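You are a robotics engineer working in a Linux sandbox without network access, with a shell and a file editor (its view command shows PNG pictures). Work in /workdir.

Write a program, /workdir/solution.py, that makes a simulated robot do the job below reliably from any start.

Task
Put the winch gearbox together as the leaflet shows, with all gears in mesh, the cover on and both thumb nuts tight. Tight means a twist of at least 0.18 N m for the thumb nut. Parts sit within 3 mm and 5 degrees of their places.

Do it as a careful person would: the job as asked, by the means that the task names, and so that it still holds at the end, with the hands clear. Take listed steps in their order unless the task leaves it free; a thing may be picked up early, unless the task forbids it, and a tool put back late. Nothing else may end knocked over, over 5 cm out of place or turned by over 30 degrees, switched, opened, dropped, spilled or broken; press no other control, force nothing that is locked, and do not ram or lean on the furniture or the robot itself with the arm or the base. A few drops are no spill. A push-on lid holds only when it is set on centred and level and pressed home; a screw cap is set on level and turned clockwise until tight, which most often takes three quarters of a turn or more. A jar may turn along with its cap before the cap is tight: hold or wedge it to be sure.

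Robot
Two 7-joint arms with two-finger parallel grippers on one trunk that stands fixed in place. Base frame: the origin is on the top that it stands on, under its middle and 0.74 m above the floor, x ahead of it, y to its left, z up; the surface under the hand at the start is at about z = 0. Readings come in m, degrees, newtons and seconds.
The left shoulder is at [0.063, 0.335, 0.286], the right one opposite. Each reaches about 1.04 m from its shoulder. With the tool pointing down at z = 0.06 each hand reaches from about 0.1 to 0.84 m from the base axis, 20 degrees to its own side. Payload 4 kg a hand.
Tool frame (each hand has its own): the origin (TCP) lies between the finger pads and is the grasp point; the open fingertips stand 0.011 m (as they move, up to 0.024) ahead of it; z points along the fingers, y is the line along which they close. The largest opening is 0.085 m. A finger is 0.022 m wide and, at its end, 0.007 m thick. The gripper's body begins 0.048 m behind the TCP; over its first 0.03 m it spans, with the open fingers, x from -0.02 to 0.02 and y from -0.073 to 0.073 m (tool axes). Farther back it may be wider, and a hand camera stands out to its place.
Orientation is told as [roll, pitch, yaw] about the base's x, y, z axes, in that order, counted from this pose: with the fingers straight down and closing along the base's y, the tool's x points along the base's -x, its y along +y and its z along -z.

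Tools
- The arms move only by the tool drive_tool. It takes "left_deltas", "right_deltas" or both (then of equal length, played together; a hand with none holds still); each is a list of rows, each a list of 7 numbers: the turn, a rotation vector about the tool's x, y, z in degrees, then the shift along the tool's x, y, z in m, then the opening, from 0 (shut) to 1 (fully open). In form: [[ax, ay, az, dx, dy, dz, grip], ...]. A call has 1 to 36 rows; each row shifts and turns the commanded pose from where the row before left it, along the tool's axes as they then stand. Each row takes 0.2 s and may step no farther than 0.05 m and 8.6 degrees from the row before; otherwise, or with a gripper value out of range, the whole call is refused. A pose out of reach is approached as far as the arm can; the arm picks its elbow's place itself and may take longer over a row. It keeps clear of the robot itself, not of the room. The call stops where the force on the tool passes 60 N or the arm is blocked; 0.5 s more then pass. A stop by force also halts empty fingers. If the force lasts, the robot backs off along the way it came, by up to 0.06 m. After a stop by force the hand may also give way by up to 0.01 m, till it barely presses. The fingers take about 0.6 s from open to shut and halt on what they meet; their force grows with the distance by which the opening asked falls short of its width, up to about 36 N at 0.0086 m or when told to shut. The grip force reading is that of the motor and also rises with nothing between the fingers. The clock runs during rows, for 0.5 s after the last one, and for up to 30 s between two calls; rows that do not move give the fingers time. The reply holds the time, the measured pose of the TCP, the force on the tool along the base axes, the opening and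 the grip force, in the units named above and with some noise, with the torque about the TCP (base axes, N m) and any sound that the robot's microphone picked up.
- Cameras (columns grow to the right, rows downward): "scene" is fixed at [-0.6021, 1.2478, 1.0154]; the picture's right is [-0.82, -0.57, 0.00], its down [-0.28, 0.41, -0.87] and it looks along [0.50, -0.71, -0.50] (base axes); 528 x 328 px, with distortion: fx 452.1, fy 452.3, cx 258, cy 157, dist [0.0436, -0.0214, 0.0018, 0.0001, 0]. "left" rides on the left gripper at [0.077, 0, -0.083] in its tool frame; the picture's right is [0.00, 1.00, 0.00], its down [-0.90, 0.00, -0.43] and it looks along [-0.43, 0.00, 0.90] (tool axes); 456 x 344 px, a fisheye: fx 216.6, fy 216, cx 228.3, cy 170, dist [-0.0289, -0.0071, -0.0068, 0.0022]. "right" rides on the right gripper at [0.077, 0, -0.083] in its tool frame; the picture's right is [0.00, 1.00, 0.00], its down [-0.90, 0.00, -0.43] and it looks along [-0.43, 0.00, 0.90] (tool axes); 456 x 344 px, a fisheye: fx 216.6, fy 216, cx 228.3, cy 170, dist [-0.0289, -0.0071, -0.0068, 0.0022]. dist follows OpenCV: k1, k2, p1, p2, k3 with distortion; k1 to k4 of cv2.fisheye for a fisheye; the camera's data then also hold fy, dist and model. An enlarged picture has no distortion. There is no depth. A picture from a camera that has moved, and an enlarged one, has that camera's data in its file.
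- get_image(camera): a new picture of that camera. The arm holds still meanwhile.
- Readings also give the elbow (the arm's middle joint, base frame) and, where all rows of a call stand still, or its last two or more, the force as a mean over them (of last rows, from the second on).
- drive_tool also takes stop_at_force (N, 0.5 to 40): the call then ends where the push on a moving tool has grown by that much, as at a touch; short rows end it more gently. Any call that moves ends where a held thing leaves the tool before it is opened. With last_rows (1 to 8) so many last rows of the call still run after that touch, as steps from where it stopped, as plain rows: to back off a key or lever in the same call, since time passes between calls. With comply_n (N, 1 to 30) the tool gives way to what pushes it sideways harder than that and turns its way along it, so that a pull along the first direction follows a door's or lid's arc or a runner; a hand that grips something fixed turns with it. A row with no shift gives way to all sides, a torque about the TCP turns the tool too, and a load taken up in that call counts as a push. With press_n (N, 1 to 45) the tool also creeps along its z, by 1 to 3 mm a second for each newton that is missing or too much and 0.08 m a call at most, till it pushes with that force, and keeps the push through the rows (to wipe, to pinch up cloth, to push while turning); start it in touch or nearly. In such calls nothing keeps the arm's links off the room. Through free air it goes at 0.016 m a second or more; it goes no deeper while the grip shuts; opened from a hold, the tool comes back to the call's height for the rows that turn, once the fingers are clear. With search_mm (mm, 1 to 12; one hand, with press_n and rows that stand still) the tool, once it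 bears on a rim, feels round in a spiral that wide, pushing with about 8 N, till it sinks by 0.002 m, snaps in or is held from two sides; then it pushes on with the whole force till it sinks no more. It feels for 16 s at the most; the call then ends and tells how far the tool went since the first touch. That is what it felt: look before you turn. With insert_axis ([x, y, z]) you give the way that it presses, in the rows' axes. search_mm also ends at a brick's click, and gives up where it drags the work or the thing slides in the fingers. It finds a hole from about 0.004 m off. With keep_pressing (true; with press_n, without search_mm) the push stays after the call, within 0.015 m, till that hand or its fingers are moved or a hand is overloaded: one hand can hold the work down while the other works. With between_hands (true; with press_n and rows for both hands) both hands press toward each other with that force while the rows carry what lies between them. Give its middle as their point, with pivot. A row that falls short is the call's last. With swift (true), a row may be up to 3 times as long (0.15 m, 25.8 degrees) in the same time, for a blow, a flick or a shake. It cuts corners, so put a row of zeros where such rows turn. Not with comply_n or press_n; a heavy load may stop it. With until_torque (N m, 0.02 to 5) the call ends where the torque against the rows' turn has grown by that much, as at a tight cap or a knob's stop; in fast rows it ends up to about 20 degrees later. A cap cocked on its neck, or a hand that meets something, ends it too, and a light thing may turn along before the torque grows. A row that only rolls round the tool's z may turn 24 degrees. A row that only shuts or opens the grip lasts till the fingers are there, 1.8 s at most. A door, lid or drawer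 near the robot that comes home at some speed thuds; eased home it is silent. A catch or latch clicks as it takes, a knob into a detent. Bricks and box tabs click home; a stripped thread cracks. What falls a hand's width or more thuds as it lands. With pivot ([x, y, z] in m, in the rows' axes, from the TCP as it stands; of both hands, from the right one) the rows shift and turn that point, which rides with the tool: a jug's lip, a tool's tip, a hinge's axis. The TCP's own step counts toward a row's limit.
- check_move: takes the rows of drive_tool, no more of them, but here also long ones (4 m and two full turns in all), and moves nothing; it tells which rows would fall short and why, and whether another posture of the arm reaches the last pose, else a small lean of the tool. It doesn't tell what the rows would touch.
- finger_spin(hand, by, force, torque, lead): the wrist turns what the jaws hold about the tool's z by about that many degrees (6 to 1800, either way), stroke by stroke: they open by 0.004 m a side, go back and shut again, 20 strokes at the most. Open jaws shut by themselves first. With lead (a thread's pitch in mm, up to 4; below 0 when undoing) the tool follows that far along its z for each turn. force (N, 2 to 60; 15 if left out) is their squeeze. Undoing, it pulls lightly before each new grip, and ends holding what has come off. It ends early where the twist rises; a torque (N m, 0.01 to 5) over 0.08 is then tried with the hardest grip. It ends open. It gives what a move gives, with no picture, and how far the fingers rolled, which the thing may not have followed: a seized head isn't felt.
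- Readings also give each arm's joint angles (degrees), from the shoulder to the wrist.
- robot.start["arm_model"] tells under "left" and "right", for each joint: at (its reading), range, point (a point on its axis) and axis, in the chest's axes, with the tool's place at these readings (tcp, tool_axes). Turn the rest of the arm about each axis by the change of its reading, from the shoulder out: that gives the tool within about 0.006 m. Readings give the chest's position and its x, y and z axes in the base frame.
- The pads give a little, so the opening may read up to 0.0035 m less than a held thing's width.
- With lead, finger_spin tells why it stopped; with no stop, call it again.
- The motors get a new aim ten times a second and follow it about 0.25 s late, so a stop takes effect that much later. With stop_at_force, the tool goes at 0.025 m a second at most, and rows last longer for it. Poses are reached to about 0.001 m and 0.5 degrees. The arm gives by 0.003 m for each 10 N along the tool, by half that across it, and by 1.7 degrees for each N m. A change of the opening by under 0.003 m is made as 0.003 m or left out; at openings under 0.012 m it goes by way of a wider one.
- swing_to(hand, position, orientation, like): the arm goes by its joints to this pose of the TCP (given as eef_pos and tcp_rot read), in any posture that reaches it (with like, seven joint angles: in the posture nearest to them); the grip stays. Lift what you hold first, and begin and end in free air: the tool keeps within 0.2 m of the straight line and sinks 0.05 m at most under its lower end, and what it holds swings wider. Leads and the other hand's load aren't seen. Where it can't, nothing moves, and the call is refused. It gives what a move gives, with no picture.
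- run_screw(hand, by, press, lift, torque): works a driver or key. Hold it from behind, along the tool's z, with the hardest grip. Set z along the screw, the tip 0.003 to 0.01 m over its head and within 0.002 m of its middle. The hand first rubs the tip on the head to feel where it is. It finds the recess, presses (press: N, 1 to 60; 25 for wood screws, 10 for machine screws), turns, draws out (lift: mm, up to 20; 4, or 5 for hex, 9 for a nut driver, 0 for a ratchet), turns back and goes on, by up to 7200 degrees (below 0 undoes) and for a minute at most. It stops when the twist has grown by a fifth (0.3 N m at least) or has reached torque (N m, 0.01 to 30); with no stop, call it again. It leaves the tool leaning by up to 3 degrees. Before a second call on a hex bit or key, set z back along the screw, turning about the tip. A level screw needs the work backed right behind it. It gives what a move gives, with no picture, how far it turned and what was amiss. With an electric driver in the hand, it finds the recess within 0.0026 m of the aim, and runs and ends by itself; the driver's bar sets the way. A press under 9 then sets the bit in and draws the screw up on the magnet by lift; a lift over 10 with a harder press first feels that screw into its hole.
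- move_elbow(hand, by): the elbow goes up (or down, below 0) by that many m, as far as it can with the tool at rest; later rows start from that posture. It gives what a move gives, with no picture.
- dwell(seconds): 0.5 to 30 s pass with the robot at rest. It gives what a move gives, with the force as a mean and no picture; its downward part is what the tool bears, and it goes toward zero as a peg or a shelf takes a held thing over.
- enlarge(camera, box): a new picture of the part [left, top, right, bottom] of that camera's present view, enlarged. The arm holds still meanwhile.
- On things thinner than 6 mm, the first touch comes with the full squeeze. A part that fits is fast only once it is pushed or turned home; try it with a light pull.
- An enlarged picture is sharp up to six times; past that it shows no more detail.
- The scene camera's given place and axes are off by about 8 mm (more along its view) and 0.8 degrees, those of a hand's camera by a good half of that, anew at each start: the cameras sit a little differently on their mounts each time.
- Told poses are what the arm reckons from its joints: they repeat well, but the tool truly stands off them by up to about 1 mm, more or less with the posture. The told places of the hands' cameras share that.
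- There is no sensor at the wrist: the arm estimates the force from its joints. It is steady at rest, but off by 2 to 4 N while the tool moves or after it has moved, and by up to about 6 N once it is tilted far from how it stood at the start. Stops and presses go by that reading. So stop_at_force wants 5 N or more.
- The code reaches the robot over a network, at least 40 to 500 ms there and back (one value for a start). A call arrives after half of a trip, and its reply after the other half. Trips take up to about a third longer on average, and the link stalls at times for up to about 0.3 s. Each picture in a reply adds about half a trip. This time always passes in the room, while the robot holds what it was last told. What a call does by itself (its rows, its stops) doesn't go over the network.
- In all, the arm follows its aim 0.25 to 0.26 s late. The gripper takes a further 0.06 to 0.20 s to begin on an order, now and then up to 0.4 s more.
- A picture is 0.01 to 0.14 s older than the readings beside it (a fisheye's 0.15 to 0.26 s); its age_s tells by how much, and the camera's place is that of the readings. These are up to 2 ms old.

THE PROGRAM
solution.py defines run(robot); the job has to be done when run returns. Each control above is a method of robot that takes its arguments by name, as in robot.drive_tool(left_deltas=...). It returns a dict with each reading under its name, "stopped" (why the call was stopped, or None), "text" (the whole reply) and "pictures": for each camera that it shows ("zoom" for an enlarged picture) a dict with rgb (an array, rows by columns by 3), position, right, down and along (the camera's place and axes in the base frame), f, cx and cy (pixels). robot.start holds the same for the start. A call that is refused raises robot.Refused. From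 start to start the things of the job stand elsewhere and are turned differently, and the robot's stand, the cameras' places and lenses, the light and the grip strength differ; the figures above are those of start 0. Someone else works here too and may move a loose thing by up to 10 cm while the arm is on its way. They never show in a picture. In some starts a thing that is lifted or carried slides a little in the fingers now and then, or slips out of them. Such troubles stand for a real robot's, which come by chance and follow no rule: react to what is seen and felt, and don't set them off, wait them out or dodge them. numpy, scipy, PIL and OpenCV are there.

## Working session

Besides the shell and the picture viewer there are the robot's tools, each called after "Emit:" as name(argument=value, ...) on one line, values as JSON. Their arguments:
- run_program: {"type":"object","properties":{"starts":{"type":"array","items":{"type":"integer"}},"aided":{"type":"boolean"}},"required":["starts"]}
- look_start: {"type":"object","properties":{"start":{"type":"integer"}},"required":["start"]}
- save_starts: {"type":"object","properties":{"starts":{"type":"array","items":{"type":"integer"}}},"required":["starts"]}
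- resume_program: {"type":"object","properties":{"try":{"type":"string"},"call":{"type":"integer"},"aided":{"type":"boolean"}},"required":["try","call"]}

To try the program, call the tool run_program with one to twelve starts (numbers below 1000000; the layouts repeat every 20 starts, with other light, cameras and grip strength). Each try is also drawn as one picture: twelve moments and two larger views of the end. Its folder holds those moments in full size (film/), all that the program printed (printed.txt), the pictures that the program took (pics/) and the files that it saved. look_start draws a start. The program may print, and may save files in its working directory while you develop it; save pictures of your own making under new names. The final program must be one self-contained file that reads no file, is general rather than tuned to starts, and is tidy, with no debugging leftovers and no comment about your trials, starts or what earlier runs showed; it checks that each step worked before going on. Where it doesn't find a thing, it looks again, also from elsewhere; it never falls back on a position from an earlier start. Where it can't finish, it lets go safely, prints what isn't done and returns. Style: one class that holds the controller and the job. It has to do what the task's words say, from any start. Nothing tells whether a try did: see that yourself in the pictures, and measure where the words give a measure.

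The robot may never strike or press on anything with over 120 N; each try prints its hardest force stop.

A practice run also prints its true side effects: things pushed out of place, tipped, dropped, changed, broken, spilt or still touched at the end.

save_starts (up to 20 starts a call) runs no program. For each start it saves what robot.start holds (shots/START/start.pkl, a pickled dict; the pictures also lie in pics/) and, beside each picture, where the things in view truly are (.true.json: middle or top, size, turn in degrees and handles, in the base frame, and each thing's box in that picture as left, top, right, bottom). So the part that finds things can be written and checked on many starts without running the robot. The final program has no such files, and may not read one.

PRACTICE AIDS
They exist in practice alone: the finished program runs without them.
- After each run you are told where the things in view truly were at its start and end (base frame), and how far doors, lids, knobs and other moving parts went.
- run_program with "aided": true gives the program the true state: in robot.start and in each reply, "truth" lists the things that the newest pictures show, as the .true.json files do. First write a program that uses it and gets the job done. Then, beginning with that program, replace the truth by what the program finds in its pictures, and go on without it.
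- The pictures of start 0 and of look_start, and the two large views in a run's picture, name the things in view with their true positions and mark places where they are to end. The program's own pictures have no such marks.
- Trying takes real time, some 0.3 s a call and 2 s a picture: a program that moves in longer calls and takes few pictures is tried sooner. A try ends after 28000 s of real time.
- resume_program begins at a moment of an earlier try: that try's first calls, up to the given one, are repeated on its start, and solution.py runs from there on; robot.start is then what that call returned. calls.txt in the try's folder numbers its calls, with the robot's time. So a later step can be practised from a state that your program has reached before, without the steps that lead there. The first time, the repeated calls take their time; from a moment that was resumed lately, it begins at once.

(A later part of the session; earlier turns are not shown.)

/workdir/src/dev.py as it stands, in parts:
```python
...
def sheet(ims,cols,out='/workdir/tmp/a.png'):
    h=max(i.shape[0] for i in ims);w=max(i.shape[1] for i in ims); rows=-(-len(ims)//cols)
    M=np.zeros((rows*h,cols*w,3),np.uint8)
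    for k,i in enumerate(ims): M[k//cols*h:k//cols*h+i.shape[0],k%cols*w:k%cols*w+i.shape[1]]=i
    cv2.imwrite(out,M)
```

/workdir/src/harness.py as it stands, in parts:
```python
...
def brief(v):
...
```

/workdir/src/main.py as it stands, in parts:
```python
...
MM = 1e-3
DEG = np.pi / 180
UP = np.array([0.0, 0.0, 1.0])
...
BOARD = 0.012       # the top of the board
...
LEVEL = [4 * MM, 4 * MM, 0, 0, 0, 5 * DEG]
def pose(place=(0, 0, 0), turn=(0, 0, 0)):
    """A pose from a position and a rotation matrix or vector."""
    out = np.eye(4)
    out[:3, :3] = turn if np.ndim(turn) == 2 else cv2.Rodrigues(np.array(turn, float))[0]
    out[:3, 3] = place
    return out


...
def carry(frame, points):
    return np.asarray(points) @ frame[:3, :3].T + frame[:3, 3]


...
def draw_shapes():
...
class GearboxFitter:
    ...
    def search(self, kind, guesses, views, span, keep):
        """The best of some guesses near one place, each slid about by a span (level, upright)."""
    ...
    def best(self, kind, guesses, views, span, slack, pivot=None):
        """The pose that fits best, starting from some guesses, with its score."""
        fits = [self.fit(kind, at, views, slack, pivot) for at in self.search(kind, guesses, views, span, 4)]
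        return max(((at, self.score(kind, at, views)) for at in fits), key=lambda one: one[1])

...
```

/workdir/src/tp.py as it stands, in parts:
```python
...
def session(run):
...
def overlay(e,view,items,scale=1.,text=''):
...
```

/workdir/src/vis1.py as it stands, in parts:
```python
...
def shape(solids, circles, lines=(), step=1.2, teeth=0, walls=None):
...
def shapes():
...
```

View /workdir/tmp/a.png

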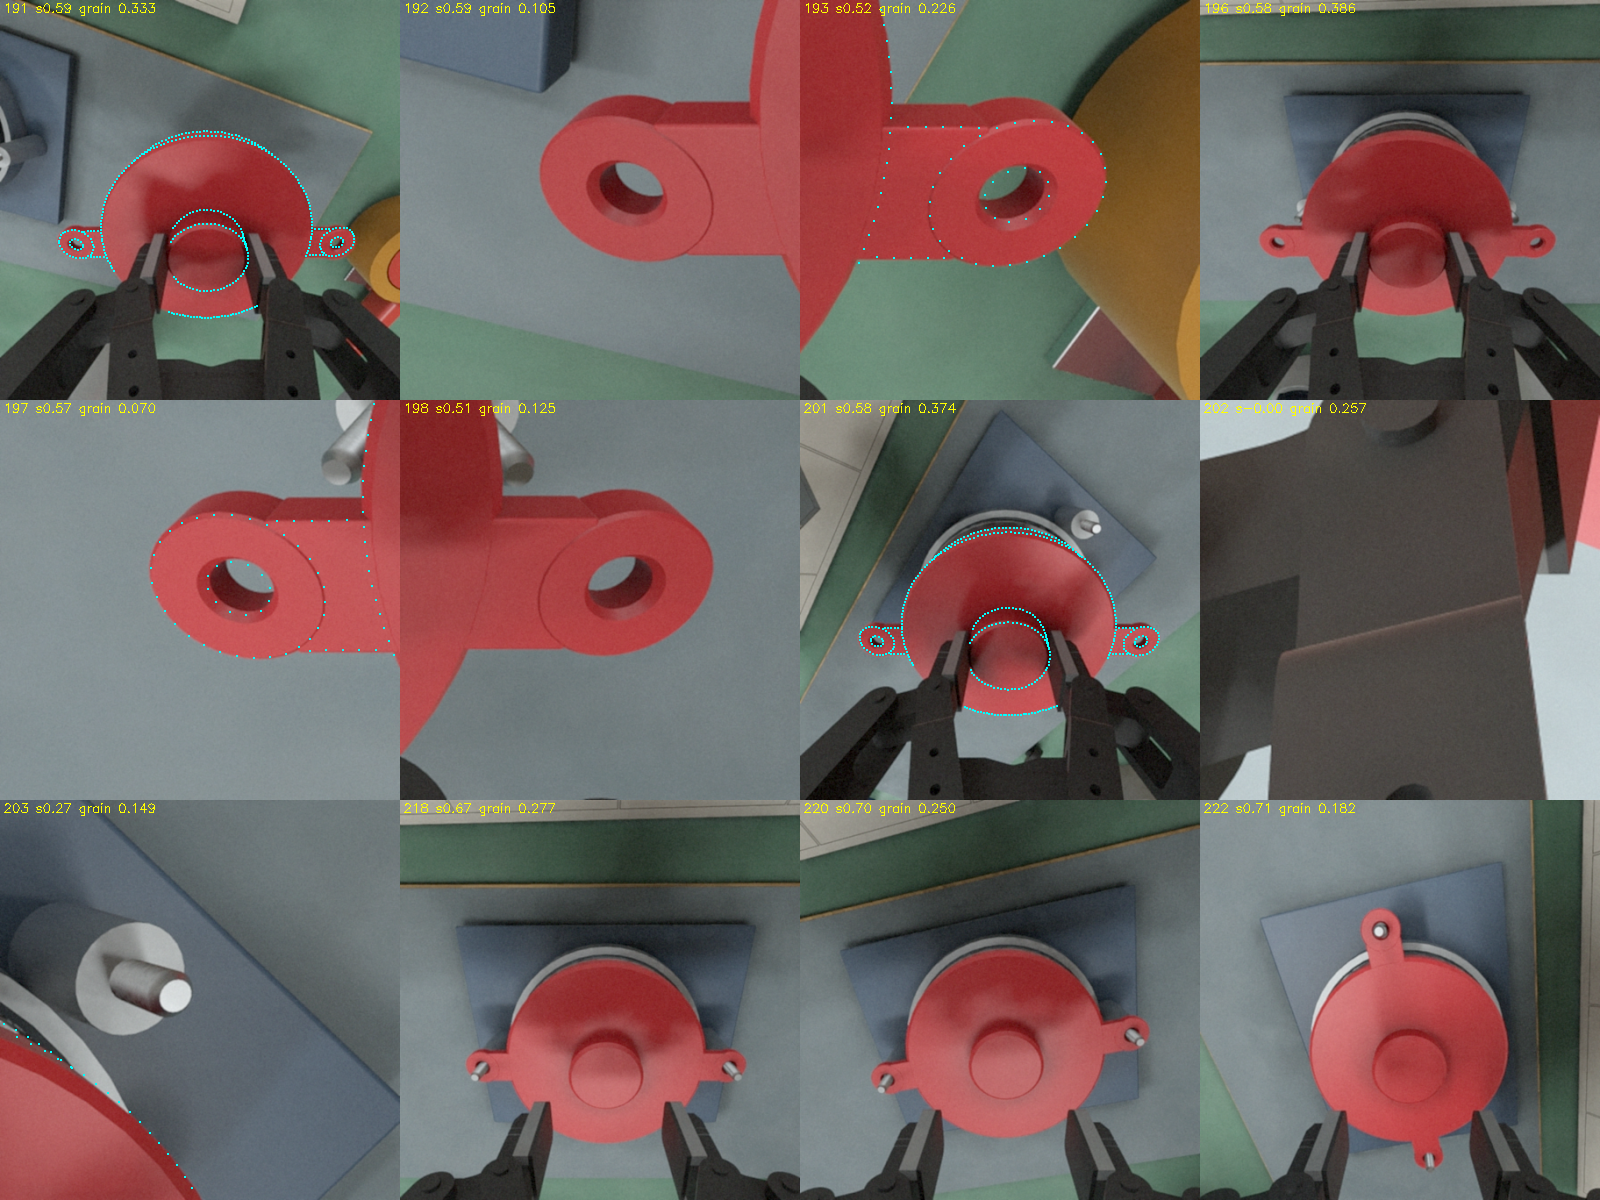

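```bash
cd /workdir/runs; python3 - <<'E'
import re,glob,collections,numpy as np
D=collections.defaultdict(list)
for f in sorted(glob.glob('019_*/log.txt')):
    part=''
    for l in open(f):
        if '> fit_in' in l or '> tighten' in l: part=' '.join(l.split()[5:6])
        m=re.search(r'best (\w+) (\w+) \[.*?\] s([\d.-]+) TRUE d\[(.*?)\] dyaw ([\d.-]+)',l)
        if m:
            d=np.array(m[4].split(','),float)
            if m[2]=='case': d[2]+=10
            key=(m[1],m[2],part if m[2]=='case' else '')
            D[key].append((float(m[3]),np.linalg.norm(d[:2]),d[2],f[9:11],l.split()[0]))
for k,v in sorted(D.items()):
    good=[x for x in v if x[1]<4 and abs(x[2])<4]; bad=[x for x in v if x not in good]
    s=np.array([x[0] for x in good]); 
    if len(s): print('%-32s n%3d score min %.2f p10 %.2f med %.2f | xy max %.1f z %.1f..%.1f'%(' '.join(k),len(s),s.min(),np.percentile(s,10),np.median(s),max(x[1] for x in good),min(x[2] for x in good),max(x[2] for x in good)), '| bad',[(x[0],x[3],x[4]) for x in sorted(bad,reverse=True)[:4]] if k[0]!='calibrate' else '')
E
```

```text
calibrate case                   n 12 score min 0.63 p10 0.70 med 0.82 | xy max 4.0 z -3.6..3.9 | bad 
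check_case case cover            n 36 score min 0.40 p10 0.43 med 0.59 | xy max 2.9 z 0.0..0.0 | bad []
check_case case planet           n 90 score min 0.57 p10 0.63 med 0.72 | xy max 2.5 z 0.0..0.0 | bad []
check_case case ring             n 44 score min 0.52 p10 0.57 med 0.67 | xy max 2.9 z 0.0..0.0 | bad [(0.71, '51', '120')]
check_case case sun              n 30 score min 0.56 p10 0.63 med 0.71 | xy max 2.5 z 0.0..0.0 | bad []
check_case case thumb            n 95 score min 0.49 p10 0.55 med 0.65 | xy max 3.0 z 0.0..0.0 | bad [(0.58, '46', '259'), (0.56, '46', '262')]
examine cover                    n 12 score min 0.77 p10 0.81 med 0.84 | xy max 2.4 z 0.0..1.0 | bad [(0.46, '50', '247'), (0.41, '50', '328'), (0.39, '50', '277'), (0.39, '50', '252')]
examine nut                      n 30 score min 0.70 p10 0.75 med 0.83 | xy max 2.6 z -3.1..1.2 | bad [(0.7, '58', '386'), (0.5, '43', '132'), (0.46, '46', '191'), (0.43, '58', '404')]
examine planet                   n 39 score min 0.68 p10 0.79 med 0.83 | xy max 2.6 z -1.8..0.7 | bad [(0.34, '43', '132'), (0.29, '58', '386'), (0.24, '40', '349'), (0.22, '40', '357')]
examine ring                     n 34 score min 0.72 p10 0.77 med 0.82 | xy max 2.5 z -0.3..1.1 | bad [(0.89, '51', '234'), (0.88, '51', '244'), (0.87, '51', '250'), (0.87, '51', '255')]
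examine sun                      n 19 score min 0.63 p10 0.65 med 0.75 | xy max 2.4 z -2.7..0.4 | bad [(0.36, '43', '132'), (0.33, '42', '136'), (0.27, '40', '357'), (0.25, '58', '386')]
find_board board                 n 12 score min 0.79 p10 0.80 med 0.88 | xy max 3.6 z 0.0..0.0 | bad []
in_hand cover                    n 34 score min 0.45 p10 0.50 med 0.59 | xy max 3.3 z -0.4..2.2 | bad [(0.51, '50', '203')]
in_hand nut                      n 90 score min 0.31 p10 0.65 med 0.83 | xy max 3.4 z -2.8..1.9 | bad []
in_hand planet                   n100 score min 0.53 p10 0.65 med 0.75 | xy max 3.0 z -0.0..1.8 | bad []
in_hand ring                     n 35 score min 0.64 p10 0.67 med 0.73 | xy max 3.2 z 0.1..2.2 | bad []
in_hand sun                      n 43 score min 0.49 p10 0.58 med 0.70 | xy max 2.9 z -0.2..1.5 | bad []
inspect cover                    n  9 score min 0.74 p10 0.75 med 0.76 | xy max 3.2 z 0.5..1.9 | bad []
inspect nut                      n 56 score min 0.70 p10 0.74 med 0.81 | xy max 2.6 z 0.1..2.0 | bad []
inspect planet                   n 30 score min 0.63 p10 0.76 med 0.80 | xy max 2.2 z -0.4..0.9 | bad []
inspect ring                     n 10 score min 0.71 p10 0.76 med 0.82 | xy max 2.8 z 0.6..2.3 | bad [(0.36, '51', '163'), (0.33, '46', '59'), (0.32, '48', '183'), (0.32, '48', '180')]
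inspect sun                      n 10 score min 0.64 p10 0.64 med 0.70 | xy max 2.1 z 0.2..0.8 | bad []
pick_up cover                    n 11 score min 0.71 p10 0.77 med 0.82 | xy max 2.6 z 0.2..0.6 | bad [(0.06, '40', '170')]
pick_up nut                      n 30 score min 0.44 p10 0.74 med 0.84 | xy max 4.0 z -3.0..1.2 | bad []
pick_up planet                   n 37 score min 0.42 p10 0.74 med 0.83 | xy max 3.0 z -0.6..1.0 | bad [(0.01, '55', '140')]
pick_up ring                     n 32 score min 0.58 p10 0.62 med 0.78 | xy max 3.0 z 0.5..1.6 | bad [(0.19, '51', '203'), (0.02, '48', '50'), (-0.0, '59', '112')]
pick_up sun                      n 16 score min 0.64 p10 0.68 med 0.76 | xy max 2.3 z -0.6..-0.1 | bad []
seated planet                    n 30 score min 0.50 p10 0.55 med 0.72 | xy max 2.4 z -0.5..-0.5 | bad []
seated ring                      n 30 score min 0.51 p10 0.59 med 0.68 | xy max 2.7 z 0.0..0.0 | bad []
```

```bash
cd /workdir/runs; grep -c "> survey" 019_*/log.txt; grep -c "> set_down" 019_*/log.txt | tr '\n' ' '; echo; grep -h "TRAVEL FAILED\|REFUSED" 019_*/log.txt | cut -c1-200; grep -h "swing_" 019_*/log.txt | sed 's/.*gap/gap/' | awk '{$1="";$2="";$3="";print}' | sort | uniq -c | sort -rn | awk '{ if ($2 !~ /^\[-/ ) print}' | head -20
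```

```text
019_start40/log.txt:2
019_start42/log.txt:0
019_start43/log.txt:1
019_start46/log.txt:1
019_start48/log.txt:6
019_start50/log.txt:5
019_start51/log.txt:5
019_start55/log.txt:2
019_start56/log.txt:1
019_start57/log.txt:0
019_start58/log.txt:1
019_start59/log.txt:12
019_start40/log.txt:2 019_start42/log.txt:3 019_start43/log.txt:3 019_start46/log.txt:1 019_start48/log.txt:1 019_start50/log.txt:1 019_start51/log.txt:0 019_start55/log.txt:1 019_start56/log.txt:3 019_start57/log.txt:3 019_start58/log.txt:7 019_start59/log.txt:0 
  57  109.3  413    TRAVEL FAILED left [0.2923 -0.0265 0.1294 az-60.0 t4.6] at [0.2930 -0.0266 0.1284 az-60.0 t4.7] [61.0, 28.0, 2.0, 106.0, 5.0, 46.0, -4.0]
 177  373.8 1476    TRAVEL FAILED left [0.3758 -0.0072 0.1302 az-40.0 t4.3] at [0.3512 0.1536 0.1503 az-24.0 t1.9] [27.0, 18.0, -3.0, 119.0, -1.0, 44.0, -5.0]
 220  461.1 1849    TRAVEL FAILED right [0.3726 -0.1007 0.1306 az30.0 t3.9] at [0.3700 -0.0253 0.1501 az28.9 t2.8] [30.0, 28.0, -18.0, 103.0, 8.0, 49.0, -22.0]
 119  205.9  891    TRAVEL FAILED left [0.2374 -0.0208 0.1315 az-70.0 t5.0] at [0.2524 0.0366 0.1498 az-59.7 t3.6] [55.0, 19.0, -6.0, 117.0, 8.0, 45.0, -7.0]
 161  272.4 1237    TRAVEL FAILED right [0.2400 0.0201 0.1318 az70.0 t2.9] at [0.2407 0.0206 0.1314 az69.8 t3.2] [46.0, 27.0, -26.0, 112.0, 21.0, 45.0, -14.0]
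      1    [115 -4 154 99 2 78 38]
      1    [114 -3 153 99 2 78 39]
      1    END real 8195 s cpu 110 s mem 218 MB {'drive_tool': 5742, 'swing_to': 47, 'enlarge': 622, 'check_move': 214, 'finger_spin': 1446}
      1    END real 6316 s cpu 108 s mem 230 MB {'drive_tool': 5197, 'swing_to': 53, 'enlarge': 554, 'check_move': 94, 'finger_spin': 291}
      1    END real 6177 s cpu 90 s mem 222 MB {'drive_tool': 4754, 'swing_to': 57, 'enlarge': 421, 'check_move': 95, 'finger_spin': 744}
      1    END real 5916 s cpu 140 s mem 233 MB {'drive_tool': 3752, 'swing_to': 34, 'enlarge': 895, 'check_move': 108, 'finger_spin': 969}
      1    END real 5825 s cpu 69 s mem 213 MB {'drive_tool': 4843, 'swing_to': 42, 'enlarge': 452, 'check_move': 121, 'finger_spin': 283}
      1    END real 5780 s cpu 76 s mem 223 MB {'drive_tool': 4837, 'swing_to': 85, 'enlarge': 403, 'check_move': 69, 'finger_spin': 297}
      1    END real 5474 s cpu 71 s mem 233 MB {'drive_tool': 4593, 'swing_to': 42, 'enlarge': 387, 'check_move': 53, 'finger_spin': 317}
      1    END real 5159 s cpu 54 s mem 213 MB {'drive_tool': 4294, 'swing_to': 76, 'enlarge': 336, 'check_move': 65, 'finger_spin': 325}
      1    END real 5032 s cpu 79 s mem 218 MB {'drive_tool': 3377, 'swing_to': 50, 'enlarge': 347, 'check_move': 71, 'finger_spin': 1098}
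      1    END real 3182 s cpu 177 s mem 240 MB {'drive_tool': 2266, 'swing_to': 29, 'enlarge': 649, 'check_move': 38}
      1    END real 2858 s cpu 106 s mem 226 MB {'drive_tool': 1968, 'swing_to': 26, 'enlarge': 702, 'check_move': 49}
      1    END real 2221 s cpu 151 s mem 233 MB {'drive_tool': 1615, 'swing_to': 48, 'enlarge': 342, 'check_move': 39}
```

```bash
cd /workdir/runs; show(){ awk -v a=$2 -v b=$3 '$1>=a && $1<=b' 019_start$1/log.txt | grep -v "loose .* s0.[012]\|find_case\|> choose\|  case \[\|let_go\|> come_over\|> seated\|> inspect\|< inspect" | sed -e "s/{'stop_at_force': \([0-9]*\)}/SF\1/" -e "s/: the force on the tool changed.*//" -e "s/; the commanded.*//" | awk '{$2="";$3="";print}' | cut -c1-170; }; echo 46; show 46 186 200;  show 46 245 300; echo 55; show 55 213 222
```

```text
46
186   best seated ring [0.3424 -0.0011 0.0400 h20.6 t0.0] s0.75 TRUE d[0.4, -0.1, 0.0] dyaw 4.2 tilt 0
186   best seated planet [0.3762 -0.0010 0.0400 h21.9 t0.0] s0.72 TRUE d[0.2, -1.0, -0.5] dyaw -0.1 tilt 0
186   best seated planet [0.3256 0.0289 0.0400 h45.5 t0.0] s0.72 TRUE d[0.6, -0.1, -0.5] dyaw -0.5 tilt 0
186   < seated True
186   > fit_in sun gear
187   > examine right sun[0.1926 0.2302 0.0117 h9.9 t2.9] s0.58
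191   best examine sun [0.1907 0.2320 0.0118 h9.4 t0.6] s0.69 TRUE d[-0.4, 1.0, -0.7] dyaw 0.4 tilt 0
191   best examine planet [0.1966 0.2343 0.0038 h0.5 t12.3] s0.19 TRUE d[-130.8, 203.7, -37.0] dyaw 2.5 tilt 0
191   best examine sun [0.1907 0.2320 0.0118 h9.4 t0.6] s0.69 TRUE d[-0.4, 1.0, -0.7] dyaw 0.4 tilt 0
191   best examine nut [0.1912 0.2338 0.0464 az-51.5 t16.7] s0.46 TRUE d[0.2, 258.7, 19.2] dyaw 106.5 tilt 0
191   < examine True
191   > pick_up right sun[0.1906 0.2321 0.0120 h9.5 t0.0] s0.69
192   < choose opt c1.0 [0.1917 0.2288 0.0532 az109.5 t10.0]
194   best pick_up sun [0.1910 0.2319 0.0123 h9.4 t0.0] s0.71 TRUE d[-0.0, 0.9, -0.2] dyaw 0.4 tilt 0
195   - drive_ r 14 SF8 [0.1913, 0.2286, 0.052] F [-0.5, -0.1, 2.9] gap 0.0338 0.1
196   - drive_ r 1 [0.1916, 0.2293, 0.0535] F [-2.4, -1.4, 3.7] gap 0.0184 28.9
198   best in_hand sun [0.1907 0.2302 0.1088 h8.2 t0.7] s0.75 TRUE d[-0.3, 0.4, 1.3] dyaw 0.2 tilt 0
198   hold [-4.5 -0.2 40.2] lean [ 0.5 10.3] h -101.2
198   < pick_up True
198   > insert sun gear
199   < choose opt c0.0 [0.3403 -0.0023 0.0804 az43.2 t10.3]
245   < choose opt c1.0 [0.1276 -0.1696 0.0292 az-100.5 t10.0]
247   best pick_up nut [0.1277 -0.1722 0.0002 h-0.5 t0.0] s0.81 TRUE d[-0.3, -0.2, -0.3] dyaw -163.5 tilt 0
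248   - drive_ l 14 SF8 [0.128, -0.1689, 0.0292] F [0.5, -0.6, 2.5] gap 0.0425 0.0
249   - drive_ l 1 [0.128, -0.169, 0.0292] F [0.4, -0.6, 2.4] gap 0.0266 28.9
251   best in_hand nut [0.1266 -0.1716 0.1214 h-0.3 t0.8] s0.72 TRUE d[-0.4, 0.3, 0.9] dyaw -163.3 tilt 1
251   hold [-2.2 0.9 28.2] lean [-0.3 10.8] h 100.3
251   < pick_up True
251   > insert thumb nut 1
252   < choose opt c0.0 [0.3397 0.0816 0.1097 az-40.0 t10.8]
254   best in_hand nut [0.3405 0.0803 0.1009 h60.3 t0.6] s0.65 TRUE d[-0.6, 0.2, 1.4] dyaw -162.7 tilt 1
254   hold [-2.5 0.3 27.9] lean [ 0.1 10.9] h 100.0
255   best check_case case [0.3425 -0.0016 0.0120 h-1.7 t0.0] s0.61 TRUE d[0.5, -1.6, -10.0] dyaw 88.3 tilt 0
256   < come_over True
258   best in_hand nut [0.3444 0.0754 0.0940 h60.1 t0.5] s0.61 TRUE d[-0.6, -0.6, 1.5] dyaw -162.9 tilt 1
258   hold [-2.7 0.5 27.8] lean [-0. 10.7] h 100.1
259   best check_case case [0.3447 -0.0034 0.0120 h-0.3 t0.0] s0.58 TRUE d[2.7, -3.4, -10.0] dyaw 89.7 tilt 0
261   best in_hand nut [0.3453 0.0741 0.0944 h59.9 t0.4] s0.64 TRUE d[-0.7, 0.0, 1.9] dyaw -163.1 tilt 1
261   hold [-2.6 0.3 27.6] lean [ 0.1 10.9] h 100.0
262   best check_case case [0.3447 -0.0033 0.0120 h-0.2 t0.0] s0.56 TRUE d[2.7, -3.3, -10.0] dyaw 89.8 tilt 0
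263   - drive_ l 11 SF10 [0.3434, 0.0759, 0.116] F [-0.7, 0.0, -1.6] gap 0.0259 28.6 stopped in row 9 (left hand)
266   best in_hand nut [0.3436 0.0751 0.0939 h60.8 t4.1] s0.31 TRUE d[-0.9, -0.1, -0.6] dyaw -156.2 tilt 15
266   best in_hand nut [0.3429 0.0760 0.0965 h59.5 t18.1] s0.66 TRUE d[-0.3, -0.5, 1.6] dyaw -157.5 tilt 15
266   hold [-4.8 0.4 24.9] lean [ 0.5 29.2] h 99.5
267   > set_down
268   < choose opt c2.3 [0.3910 0.1683 0.0396 az-69.5 t29.2]
270   best in_hand nut [0.3928 0.1604 0.0498 h30.0 t0.3] s0.77 TRUE d[-0.2, 0.4, 1.3] dyaw -157.0 tilt 3
270   hold [-4.8 0.4 25. ] lean [ 0.5 28.9] h 99.5
271   - drive_ l 20 SF8 [0.3914, 0.1672, 0.0399] F [-1.3, -0.3, -1.1] gap 0.0259 28.9
275   - swing_ l 0 {'position': [0.33, 0.53, 0.33], 'orientation': [0, 0, 180], 'like': [-13, 4, 25, 98, 0, 78, 38]} [0.33, 0.53, 0.33] F [-0.1, -1.1, -2.1] gap 0.0392 0.
275   > examine right nut[0.3935 0.1595 0.0157 h30.0 t0.3] s1.00
279   best examine nut [0.3933 0.1586 0.0109 h0.0 t1.9] s0.78 TRUE d[-0.7, -0.2, -1.6] dyaw 174.0 tilt 0
279   < examine True
279   > pick_up right nut[0.3937 0.1592 0.0120 h0.0 t0.0] s0.78
280   < choose opt c0.0 [0.3937 0.1592 0.0415 az60.0 t0.0]
282   best pick_up nut [0.3932 0.1592 0.0121 h0.0 t0.0] s0.85 TRUE d[-0.8, 0.2, -0.4] dyaw 174.0 tilt 0
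283   - drive_ r 14 SF8 [0.393, 0.159, 0.0409] F [-1.4, -1.5, 2.4] gap 0.0428 0.0
284   - drive_ r 1 [0.393, 0.1591, 0.0409] F [-1.6, -1.5, 2.2] gap 0.0266 29.2
286   best in_hand nut [0.3917 0.1595 0.1216 h-0.0 t0.5] s0.79 TRUE d[-1.2, 0.5, 0.1] dyaw 174.0 tilt 0
286   hold [-0.3 -1.1 28.8] lean [0.3 0.2] h -60.2
286   < pick_up True
286   > insert thumb nut 1
287   < choose opt c0.0 [0.3459 0.0738 0.1103 az60.0 t0.4]
289   best in_hand nut [0.3449 0.0739 0.0993 h-0.5 t0.4] s0.81 TRUE d[-1.2, -0.1, -0.2] dyaw 173.5 tilt 1
289   hold [-0.2 -1.5 28.9] lean [0.2 0.2] h -60.2
290   best check_case case [0.3416 0.0005 0.0120 h-0.0 t0.0] s0.75 TRUE d[-0.4, 0.5, -10.0] dyaw 90.0 tilt 0
291   < come_over True
293   best in_hand nut [0.3422 0.0777 0.0944 h0.1 t0.3] s0.84 TRUE d[-0.8, 0.6, -0.1] dyaw 174.1 tilt 1
293   hold [-0.1 -0.9 28.8] lean [-0. 0.2] h -60.1
294   best check_case case [0.3416 0.0004 0.0120 h-0.0 t0.0] s0.76 TRUE d[-0.4, 0.4, -10.0] dyaw 90.0 tilt 0
295   - drive_ r 11 SF10 [0.3423, 0.0773, 0.1111] F [-3.0, -4.1, 6.3] gap 0.0263 28.2
298   best check_case case [0.3419 0.0004 0.0120 h-0.0 t0.0] s0.72 TRUE d[-0.1, 0.4, -10.0] dyaw 90.0 tilt 0
299   best inspect nut [0.3413 0.0769 0.0826 h-0.1 t4.2] s0.76 TRUE d[-0.6, 0.4, 1.1] dyaw 170.9 tilt 0
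299   < seated True
299   > tighten thumb nut 1
55
213   best examine cover [0.3066 -0.4063 0.0122 h161.3 t0.5] s0.85 TRUE d[0.8, 1.7, 0.1] dyaw -0.7 tilt 0
213   < examine True
213   > pick_up right cover[0.3067 -0.4063 0.0120 h161.4 t0.0] s0.85
214   < choose opt c0.1 [0.3067 -0.4063 0.0555 az61.4 t0.0]
216   best pick_up cover [0.3066 -0.4057 0.0123 h161.4 t0.0] s0.83 TRUE d[0.6, 2.3, 0.2] dyaw -0.6 tilt 0
217   - drive_ r 14 SF8 [0.3065, -0.4057, 0.055] F [0.0, -0.7, 2.2] gap 0.0591 0.0
218   - drive_ r 1 [0.3067, -0.4058, 0.0552] F [0.4, 1.4, 1.9] gap 0.0432 44.5
219   - drive_ r 12 [0.3073, -0.4054, 0.1054] F [1.3, -1.4, -0.5] gap 0.0033 2.5 stopped in row 7 (right hand): the held thing left the tool
219   > survey
221   - swing_ r 0 {'position': [0.33, -0.53, 0.33], 'orientation': [0, 0, 180], 'like': [-13, 4, 25, 98, 0, 78, 38]} [0.33, -0.5302, 0.3299] F [1.8, -1.5, 0.1] gap 0.0 3
```

```bash
cd /workdir/runs; show(){ awk -v a=$2 -v b=$3 '$1>=a && $1<=b' 019_start$1/log.txt | grep -v "loose .* s0.[012]\|find_case\|> choose\|  case \[\|let_go\|> come_over\|> seated\|> inspect\|< inspect\|check_case" | sed -e "s/{'stop_at_force': \([0-9]*\)}/SF\1/" -e "s/: the force on the tool changed.*//" -e "s/; the commanded.*//" | awk '{$2="";$3="";print}' | cut -c1-170; }; echo 58; show 58 380 480
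```

```text
58
380   best inspect nut [0.2929 -0.2792 0.0766 h180.0 t1.2] s0.81 TRUE d[1.0, -2.1, 1.1] dyaw -158.0 tilt 0
380   > fit_in thumb nut 2
382   - swing_ r 0 {'position': [0.33, -0.53, 0.33], 'orientation': [0, 0, 180], 'like': [-13, 4, 25, 98, 0, 78, 38]} [0.3302, -0.5303, 0.3303] F [0.1, -2.0, -1.5] gap 0.
382   > examine left nut[0.0996 -0.1634 -0.0002 h-0.0 t2.8] s0.79
386   best examine nut [0.0930 -0.1613 -0.0051 h-0.2 t1.9] s0.70 TRUE d[-0.8, 0.6, -5.6] dyaw -136.2 tilt 180
386   best examine planet [0.0908 -0.1629 -0.0123 h-1.6 t14.2] s0.29 TRUE d[-165.6, 40.1, -53.3] dyaw -2.6 tilt 0
386   best examine sun [0.0840 -0.1709 -0.0117 h-1.7 t32.2] s0.25 TRUE d[-202.8, 34.1, -54.3] dyaw 12.3 tilt 0
386   best examine nut [0.0933 -0.1613 0.0142 az0.0 t0.6] s0.70 TRUE d[-0.7, 0.6, -1.3] dyaw 79.4 tilt 180
386   < examine True
386   > pick_up left nut[0.0933 -0.1613 0.0142 az0.0 t0.6] s0.70
387   < choose opt c17.6 [0.1001 -0.1574 0.0262 az-149.9 t40.6]
389   best pick_up nut [0.0949 -0.1608 0.0140 az0.0 t0.6] s0.70 TRUE d[0.8, 1.2, -1.5] dyaw 79.4 tilt 180
390   - drive_ l 13 SF8 [0.1015, -0.1578, 0.0258] F [-0.2, -0.2, -0.2] gap 0.0421 0.1
391   - drive_ l 1 [0.1017, -0.1579, 0.0259] F [-0.2, -0.3, -0.1] gap 0.026 32.6
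393   best in_hand nut [0.0940 -0.1611 0.1357 az-0.9 t1.4] s0.60 TRUE d[1.0, 0.8, -2.8] dyaw -129.1 tilt 180
393   hold [-3.9 0.5 15.3] lean [ -5.1 -139.7] h 27.3
393   < pick_up True
393   > set_down
394   < choose opt c14.5 [0.2037 -0.0407 0.0409 az2.7 t30.0]
396   best in_hand nut [0.1954 -0.0395 0.0660 h31.0 t109.1] s0.46 TRUE d[-0.7, 0.2, 1.6] dyaw 113.0 tilt 109
396   best in_hand nut [0.1956 -0.0395 0.0662 h30.5 t109.4] s0.49 TRUE d[-0.4, 0.3, 1.7] dyaw 112.5 tilt 109
396   hold [-2.1 -0.5 12.9] lean [ 0.7 -139.2] h 29.9
397   - drive_ l 21 SF8 [0.2046, -0.0399, 0.0412] F [2.0, -1.1, 5.0] gap 0.026 32.8
400   > examine right nut[0.1963 -0.0396 0.0311 h30.7 t109.2] s1.00
404   best examine nut [0.2078 -0.0344 0.0326 h0.5 t10.7] s0.43 TRUE d[-2.9, 5.2, 20.0] dyaw 109.5 tilt 0
404   best examine planet [0.2157 -0.0288 0.0105 h4.8 t86.0] s0.16 TRUE d[-101.3, 130.7, -42.5] dyaw 3.8 tilt 0
404   best examine sun [0.2167 -0.0261 0.0266 h7.8 t82.5] s0.17 TRUE d[-82.6, 162.6, -25.6] dyaw -8.2 tilt 0
404   best examine nut [0.2094 -0.0432 0.0096 h0.2 t14.8] s0.70 TRUE d[-0.8, -2.5, -3.1] dyaw 109.2 tilt 0
404   < examine True
404   > pick_up right nut[0.2094 -0.0432 0.0096 h0.2 t14.8] s0.70
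405   < choose opt c0.5 [0.2168 -0.0403 0.0396 az20.2 t14.8]
407   best pick_up nut [0.2073 -0.0434 0.0098 h-0.1 t14.8] s0.44 TRUE d[-2.9, -2.7, -3.0] dyaw 108.9 tilt 0
408   - drive_ r 14 SF8 [0.2151, -0.0406, 0.0392] F [-1.1, -1.7, 0.7] gap 0.0424 0.0
409   - drive_ r 1 [0.2153, -0.0405, 0.0393] F [-1.2, -2.1, 1.1] gap 0.0265 32.9
411   best in_hand nut [0.2088 -0.0444 0.1216 h-0.2 t1.1] s0.73 TRUE d[-2.1, -2.3, -1.9] dyaw 109.8 tilt 3
411   hold [ 1.6 1.5 29.3] lean [ -0. -13.6] h -20.5
411   < pick_up True
411   > insert thumb nut 2
412   < choose opt c0.0 [0.2970 -0.1190 0.1103 az40.0 t13.6]
414   best in_hand nut [0.2945 -0.1237 0.1003 h18.9 t1.2] s0.69 TRUE d[-0.7, -2.8, -1.2] dyaw 108.9 tilt 4
414   hold [ 1.9 1.7 28.3] lean [ -0.3 -14.7] h -20.9
415   < come_over True
417   best in_hand nut [0.2950 -0.1229 0.0956 h19.1 t2.6] s0.89 TRUE d[0.7, -1.1, 0.0] dyaw 109.1 tilt 3
417   hold [ 3.7 1.8 26.9] lean [ -0.6 -17.2] h -21.1
418   > set_down
419   < choose opt c0.8 [0.3073 -0.0376 0.0395 az51.1 t17.2]
421   best in_hand nut [0.3049 -0.0428 0.0482 h29.8 t0.3] s0.87 TRUE d[1.0, -1.8, 0.7] dyaw 108.8 tilt 1
421   hold [ 3.2 2. 26.5] lean [ -0.4 -17.2] h -21.0
422   - drive_ r 20 SF8 [0.3068, -0.0372, 0.0388] F [-1.1, -1.6, 1.5] gap 0.0265 32.7
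425   > examine left nut[0.3050 -0.0420 0.0125 h29.9 t0.3] s1.00
429   best examine nut [0.3038 -0.0391 0.0120 h0.1 t1.6] s0.83 TRUE d[-0.3, 0.7, -0.5] dyaw 80.1 tilt 0
429   < examine True
429   > pick_up left nut[0.3037 -0.0395 0.0120 h0.0 t0.0] s0.83
430   < choose opt c0.0 [0.3037 -0.0395 0.0415 az-60.0 t0.0]
432   best pick_up nut [0.3034 -0.0383 0.0124 h0.0 t0.0] s0.83 TRUE d[-0.6, 1.7, -0.1] dyaw 80.0 tilt 0
433   - drive_ l 14 SF8 [0.3031, -0.0389, 0.0408] F [0.4, -0.4, -1.8] gap 0.0424 0.0
434   - drive_ l 1 [0.3033, -0.0391, 0.0412] F [0.4, -0.2, -0.9] gap 0.0265 32.9
436   best in_hand nut [0.3041 -0.0384 0.1220 h0.2 t0.6] s0.86 TRUE d[-0.9, 2.5, 0.5] dyaw 78.2 tilt 0
436   hold [-1.3 -0.2 28.7] lean [0.6 0.6] h 60.4
436   < pick_up True
436   > insert thumb nut 2
437   < choose opt c0.0 [0.2945 -0.1252 0.1102 az-60.0 t0.8]
439   best in_hand nut [0.2940 -0.1247 0.0999 h0.5 t0.3] s0.86 TRUE d[-0.9, 2.3, 0.4] dyaw 78.5 tilt 0
439   hold [-1.2 -0.6 28.3] lean [0.8 0.6] h 60.2
440   < come_over True
442   best in_hand nut [0.2934 -0.1237 0.0938 h0.0 t0.3] s0.85 TRUE d[-0.6, 2.4, 0.3] dyaw 78.0 tilt 1
442   hold [-1.1 -0.6 28.4] lean [0.7 0.6] h 60.2
444   - drive_ l 10 SF10 [0.294, -0.1249, 0.1166] F [1.1, -1.9, -0.8] gap 0.026 32.5 stopped in row 9 (left hand)
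447   best in_hand nut [0.2926 -0.1227 0.0956 h0.4 t11.8] s0.67 TRUE d[-0.6, 1.9, 1.0] dyaw 77.4 tilt 12
447   hold [-2.6 -0.5 26.8] lean [ 0.4 12.5] h 60.7
450   best in_hand nut [0.2921 -0.1227 0.0945 h1.6 t1.8] s0.69 TRUE d[-0.7, 2.1, 1.0] dyaw 77.6 tilt 0
450   hold [-3. -0.2 26.9] lean [-0.4 14. ] h 61.6
452   - drive_ l 11 SF10 [0.2914, -0.1213, 0.1164] F [2.5, -0.9, -0.9] gap 0.026 32.6 stopped in row 8 (left hand)
455   best in_hand nut [0.2934 -0.1235 0.0949 h1.4 t0.5] s0.66 TRUE d[-0.6, 2.5, 1.4] dyaw 77.4 tilt 1
455   hold [-3.1 -0.1 26.6] lean [-0.2 14.2] h 61.3
457   - drive_ l 11 SF10 [0.2914, -0.1216, 0.1162] F [0.2, 0.1, 0.9] gap 0.026 32.9 stopped in row 7 (left hand)
460   best in_hand nut [0.2930 -0.1236 0.0946 h1.1 t0.9] s0.65 TRUE d[-1.0, 2.3, 1.1] dyaw 77.1 tilt 0
460   hold [-3.2 -0.3 26.3] lean [ 0.1 15.1] h 61.1
461   > set_down
462   < choose opt c0.9 [0.2836 -0.0387 0.0391 az-61.1 t15.1]
464   best in_hand nut [0.2861 -0.0417 0.0472 h-0.3 t0.7] s0.66 TRUE d[0.2, 2.2, 0.7] dyaw 76.7 tilt 1
464   hold [-3. -0.7 26.3] lean [ 0.5 15.7] h 60.6
465   - drive_ l 20 SF8 [0.2831, -0.0382, 0.0404] F [1.0, -1.8, -1.1] gap 0.026 32.7
468   > examine right nut[0.2856 -0.0413 0.0142 h-0.3 t0.7] s1.00
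472   best examine nut [0.2873 -0.0456 0.0119 h-0.1 t1.7] s0.83 TRUE d[1.3, -1.4, -0.6] dyaw 76.9 tilt 0
472   < examine True
472   > pick_up right nut[0.2873 -0.0452 0.0120 h-0.1 t0.0] s0.83
473   < choose opt c0.0 [0.2873 -0.0452 0.0415 az49.9 t0.0]
475   best pick_up nut [0.2869 -0.0455 0.0122 h-0.1 t0.0] s0.90 TRUE d[0.9, -1.5, -0.3] dyaw 76.9 tilt 0
476   - drive_ r 14 SF8 [0.2872, -0.045, 0.0403] F [0.9, -1.5, 1.0] gap 0.0424 0.0
477   - drive_ r 1 [0.2873, -0.0449, 0.0405] F [0.5, -1.2, 1.0] gap 0.0268 32.5
479   best in_hand nut [0.2871 -0.0471 0.1212 h-0.2 t1.3] s0.84 TRUE d[1.2, -2.2, -0.3] dyaw 77.8 tilt 2
479   hold [-1.4 1.4 28.7] lean [ 1.1 -0.1] h -50.0
479   < pick_up True
479   > insert thumb nut 2
480   < choose opt c0.0 [0.2933 -0.1213 0.1101 az40.0 t1.1]
```

```bash
cd /workdir/runs; python3 - <<'E'
import re,glob,numpy as np
for f in sorted(glob.glob('019_*/log.txt')):
    out=[]
    for l in open(f):
        m=re.search(r'best (\w+) (\w+) \[.*?\] s([\d.-]+) TRUE d\[(.*?)\] dyaw ([\d.-]+)',l)
        if m:
            d=np.array(m[4].split(','),float)
            if m[1]=='in_hand': kind,dp,sp=m[2],d,m[3]
            if m[1]=='check_case': dc,sc=d,m[3]
        m=re.search(r'hold \[(.*?)\] lean \[(.*?)\]',l)
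        if m: hold,ln=np.array(m[1].split(),float),np.array(m[2].split(),float)
        m=re.search(r"drive_ (.) \d+ \{'stop_at_force': 10\} \[(.*?)\]",l)
        if m:
            z=float(m[2].split(',')[2]); 
            out.append('%s%s%s(%.1f,%.1f)z%.0f'%(kind[0],m[1].upper(),l.split()[0] if kind=='nut' else '',*(dc-dp)[:2],z*1e3-hold[2]-12))
    print(f[9:11],' '.join(out))
E
awk '$1>=436 && $1<=457' 019_start58/log.txt | grep "best" | cut -c1-150
```

```text
40 rL(0.0,0.5)z27 pL(-0.2,-0.3)z29 pL(0.3,-0.9)z30 pL(0.9,0.6)z29 sR(0.3,0.6)z29 cL(0.2,0.1)z46 nR257(0.6,-0.4)z71 nL391(0.6,0.3)z71
42 rL(-0.7,-1.0)z27 pL(0.3,-0.2)z29 pL(0.4,-0.8)z29 pR(0.3,-0.1)z29 sR(0.3,0.3)z29 cR(-0.1,-0.4)z46 nR244(1.1,-0.3)z71 nR336(0.6,1.2)z71
43 rL(-1.3,-0.4)z27 pR(0.4,-0.3)z29 pL(0.4,-0.2)z29 pR(0.3,0.9)z29 sL(0.6,-0.6)z29 cR(0.1,0.1)z46 nR285(0.9,0.3)z70 nR378(0.8,0.9)z71
46 rR(0.1,-1.1)z26 pL(-0.3,0.0)z30 pL(0.1,-0.3)z36 pL(0.9,0.6)z29 sR(0.4,0.0)z29 cR(0.8,0.1)z46 nL263(3.4,-3.3)z76 nR295(0.4,-0.2)z70
48 rL(0.1,0.3)z26 pL(-0.5,-0.4)z30 pR(0.5,-0.4)z28 pL(0.1,0.3)z29 sL(0.1,-0.5)z30 cR(0.2,-0.3)z46 nR440(0.1,-0.2)z71
50 rR(0.2,-0.3)z27 pL(-0.3,-0.5)z29 pR(0.3,0.2)z29 pR(1.2,0.8)z28 sR(1.0,0.3)z29 cR(0.4,0.2)z46
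51 
55 rR(0.1,0.2)z28 pL(0.1,-0.3)z28 pL(0.1,0.4)z28 pL(0.1,0.2)z28 sR(0.4,-0.1)z29 cR(0.2,-0.2)z45 nR289(0.5,0.3)z70 nR359(1.8,0.9)z70
56 rR(0.1,0.0)z29 pL(0.9,-0.3)z28 pL(-0.1,-0.7)z29 pL(0.6,0.0)z29 sR(0.8,-0.2)z29 cR(0.4,0.0)z47 nR283(0.7,0.1)z70 nR375(1.1,1.1)z71
57 rL(0.0,-0.8)z26 pL(0.2,-0.6)z29 pL(1.0,-0.3)z29 pL(0.2,0.0)z29 sL(0.6,0.0)z36 cR(0.8,-0.1)z46 nR264(1.1,-0.6)z71 nR339(0.4,1.2)z71
58 rL(0.4,-0.6)z27 pL(0.9,0.0)z29 pR(0.7,1.0)z29 pR(0.3,-0.1)z29 sR(0.7,0.4)z29 cR(0.2,0.0)z46 nR315(1.0,0.0)z70 nL444(1.9,-3.5)z76 nL452(2.0,-3.0)z78 nL457(2.1,-3.7)z78 nR487(1.3,0.1)z70
59 
 436 1004.5 5860   best in_hand nut [0.3041 -0.0384 0.1220 h0.2 t0.6] s0.86 TRUE d[-0.9, 2.5, 0.5] dyaw 78.2 tilt 0
 439 1007.8 5874    best in_hand nut [0.2940 -0.1247 0.0999 h0.5 t0.3] s0.86 TRUE d[-0.9, 2.3, 0.4] dyaw 78.5 tilt 0
 440 1007.8 5877    best check_case case [0.2932 -0.2011 0.0120 h180.0 t0.0] s0.56 TRUE d[1.2, -1.1, -10.0] dyaw 90.0 tilt 0
 442 1010.7 5887   best in_hand nut [0.2934 -0.1237 0.0938 h0.0 t0.3] s0.85 TRUE d[-0.6, 2.4, 0.3] dyaw 78.0 tilt 1
 443 1010.7 5891   best check_case case [0.2933 -0.2011 0.0120 h-180.0 t0.0] s0.52 TRUE d[1.3, -1.1, -10.0] dyaw -90.0 tilt 0
 447 1017.9 5932   best in_hand nut [0.2926 -0.1227 0.0956 h0.4 t11.8] s0.67 TRUE d[-0.6, 1.9, 1.0] dyaw 77.4 tilt 12
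 448 1017.9 5936   best check_case case [0.2932 -0.2012 0.0120 h-180.0 t0.0] s0.55 TRUE d[1.2, -1.2, -10.0] dyaw -90.0 tilt 0
 450 1021.0 5948   best in_hand nut [0.2921 -0.1227 0.0945 h1.6 t1.8] s0.69 TRUE d[-0.7, 2.1, 1.0] dyaw 77.6 tilt 0
 451 1021.0 5952   best check_case case [0.2933 -0.2009 0.0120 h-179.9 t0.0] s0.65 TRUE d[1.3, -0.9, -10.0] dyaw -89.9 tilt 0
 455 1027.8 5990   best in_hand nut [0.2934 -0.1235 0.0949 h1.4 t0.5] s0.66 TRUE d[-0.6, 2.5, 1.4] dyaw 77.4 tilt 1
 456 1027.8 5994   best check_case case [0.2935 -0.2012 0.0120 h-179.9 t0.0] s0.65 TRUE d[1.5, -1.2, -10.0] dyaw -89.9 tilt 0
```

```bash
cd /workdir/src; grep -h "mount" ../runs/019_start{46,58}/log.txt | cut -c1-160; cat >> tp.py <<'E'
def fill_case(e,upto):
    """add the seated parts' solids to the case, as the program has them"""
    e.shapes['case'].solids=draw_shapes()['case'].solids
    for seat in e.seats[:upto]:
        at=pose(seat.place,UP*np.pi/2); solids=e.shapes[seat.kind].solids.copy()
        solids[:,:2]=carry(at,solids[:,:3]*[1,1,0])[:,:2]; solids[:,4:]+=seat.place[2]
        e.shapes['case'].solids=np.vstack([e.shapes['case'].solids,solids])
E
cat > v3.py <<'E'
from tp import *
ims=[]
for run,ns,cs in (('019_start58',(440,443),(0.2933,-0.2011)),('019_start46',(255,259),(0.3447,-0.0034))):
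    e,C,view=session(run); fill_case(e,6)
    for n in ns:
        v=view(n); t=[t for t in v.truth if t['name']=='winch gear case'][0]
        at=pose((*t['centre'][:2],BOARD))
        for slack,lab in ((LEVEL,'level'),([5*MM]*3+[DEG,DEG,3*DEG],'free')):
            a,s=e.best('case',[at],[v],0.005,slack)
            print(run,n,lab,brief(a),round(s,2),t['centre'],brief(v.tool))
            if lab=='level': ims.append(overlay(e,v,[('case',a)],min(1.5,760/max(v.image.shape[:2])),'%d s%.2f'%(n,s)))
sheet(ims,2)
E
python3 v3.py
```

```text
  34   52.7  193   mount left [-1.6 -0.5 -6.5] [-0.01  0.2   0.13] case [0.3416 -0.0009 0.0120 h-0.3 t0.0] TRUE d[-0.4, -0.9, -10.0] dyaw 89.7 tilt 0
  43   70.6  256   mount right [ 0.2  4.9 -6.5] [ 0.17 -0.27 -0.09] case [0.3420 0.0011 0.0120 h-0.0 t0.0] TRUE d[-0.0, 1.1, -10.0] dyaw 90.0 tilt 0
 329  585.4 3252   - drive_ l 10 {'until_torque': 0.25} [0.3425, 0.0776, 0.1083] F [-0.7, -0.8, 0.6] gap 0.0259 17.1 stopped in row 2 (left hand): the torque gr
 342  625.2 3608   - drive_ l 10 {'until_torque': 0.25} [0.3427, 0.0767, 0.108] F [2.3, -1.1, -0.8] gap 0.0266 18.8 stopped in row 3 (left hand): the torque gre
 355  668.1 4074   - drive_ l 10 {'until_torque': 0.25} [0.3422, 0.0768, 0.108] F [0.5, -2.1, 1.5] gap 0.0266 19.4 stopped in row 9 (left hand): the torque grew
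 376  738.1 4774   - drive_ l 10 {'until_torque': 0.25} [0.3422, 0.0776, 0.1046] F [0.6, 0.0, 1.2] gap 0.0266 17.0 stopped in row 2 (left hand): the torque grew
  33   58.8  216   mount left [-2.1  2.9  6.7] [ 0.35 -0.42 -0.32] case [0.2920 -0.1993 0.0120 h-0.0 t0.0] TRUE d[0.0, 0.7, -10.0] dyaw 90.0 tilt 0
  42   80.2  292   mount right [ 0.5  3.  -2.9] [0.04 0.62 0.17] case [0.2937 -0.2011 0.0120 h179.8 t0.0] TRUE d[1.7, -1.1, -10.0] dyaw 89.8 tilt 0
 342  712.1 3915   - drive_ r 10 {'until_torque': 0.25} [0.2921, -0.2771, 0.1069] F [-2.0, -1.8, 0.1] gap 0.026 18.9 stopped in row 10 (right hand): the torque 
 355  755.7 4338   - drive_ r 10 {'until_torque': 0.25} [0.2924, -0.2779, 0.1081] F [-2.2, -2.4, -0.3] gap 0.026 18.6 stopped in row 2 (right hand): the torque 
 372  811.6 4885   - drive_ r 10 {'until_torque': 0.25} [0.2923, -0.2783, 0.1053] F [-1.0, -0.5, -1.4] gap 0.026 18.6 stopped in row 3 (right hand): the torque 
 511 1158.0 6836   - drive_ l 10 {'until_torque': 0.25} [0.2935, -0.1232, 0.1103] F [1.9, -1.7, -0.8] gap 0.026 18.8 stopped in row 3 (left hand): the torque gr
 539 1251.3 7801   - drive_ l 10 {'until_torque': 0.25} [0.2906, -0.1225, 0.1068] F [0.4, 1.6, -0.6] gap 0.026 18.7 stopped in row 10 (left hand): the torque gr
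019_start58 440 level [0.2933 -0.2011 0.0120 h-0.0 t0.0] 0.55 [0.292, -0.2, 0.051] [0.2944 -0.1256 0.1283 az-59.7 t1.0]
019_start58 440 free [0.2926 -0.1995 0.0150 h0.0 t0.2] 0.61 [0.292, -0.2, 0.051] [0.2944 -0.1256 0.1283 az-59.7 t1.0]
019_start58 443 level [0.2933 -0.2011 0.0120 h0.0 t0.0] 0.48 [0.292, -0.2, 0.051] [0.2935 -0.1244 0.1222 az-60.2 t1.1]
019_start58 443 free [0.2925 -0.1993 0.0150 h-0.0 t0.1] 0.61 [0.292, -0.2, 0.051] [0.2935 -0.1244 0.1222 az-60.2 t1.1]
019_start46 255 level [0.3425 -0.0016 0.0120 h-1.7 t0.0] 0.56 [0.342, 0.0, 0.051] [0.3384 0.0821 0.1288 az-39.8 t10.8]
019_start46 255 free [0.3416 -0.0011 0.0154 h-0.6 t0.2] 0.66 [0.342, 0.0, 0.051] [0.3384 0.0821 0.1288 az-39.8 t10.8]
019_start46 259 level [0.3447 -0.0034 0.0120 h-0.3 t0.0] 0.5 [0.342, 0.0, 0.051] [0.3427 0.0776 0.1218 az-40.0 t11.1]
019_start46 259 free [0.3441 -0.0017 0.0153 h-0.3 t0.6] 0.54 [0.342, 0.0, 0.051] [0.3427 0.0776 0.1218 az-40.0 t11.1]
```

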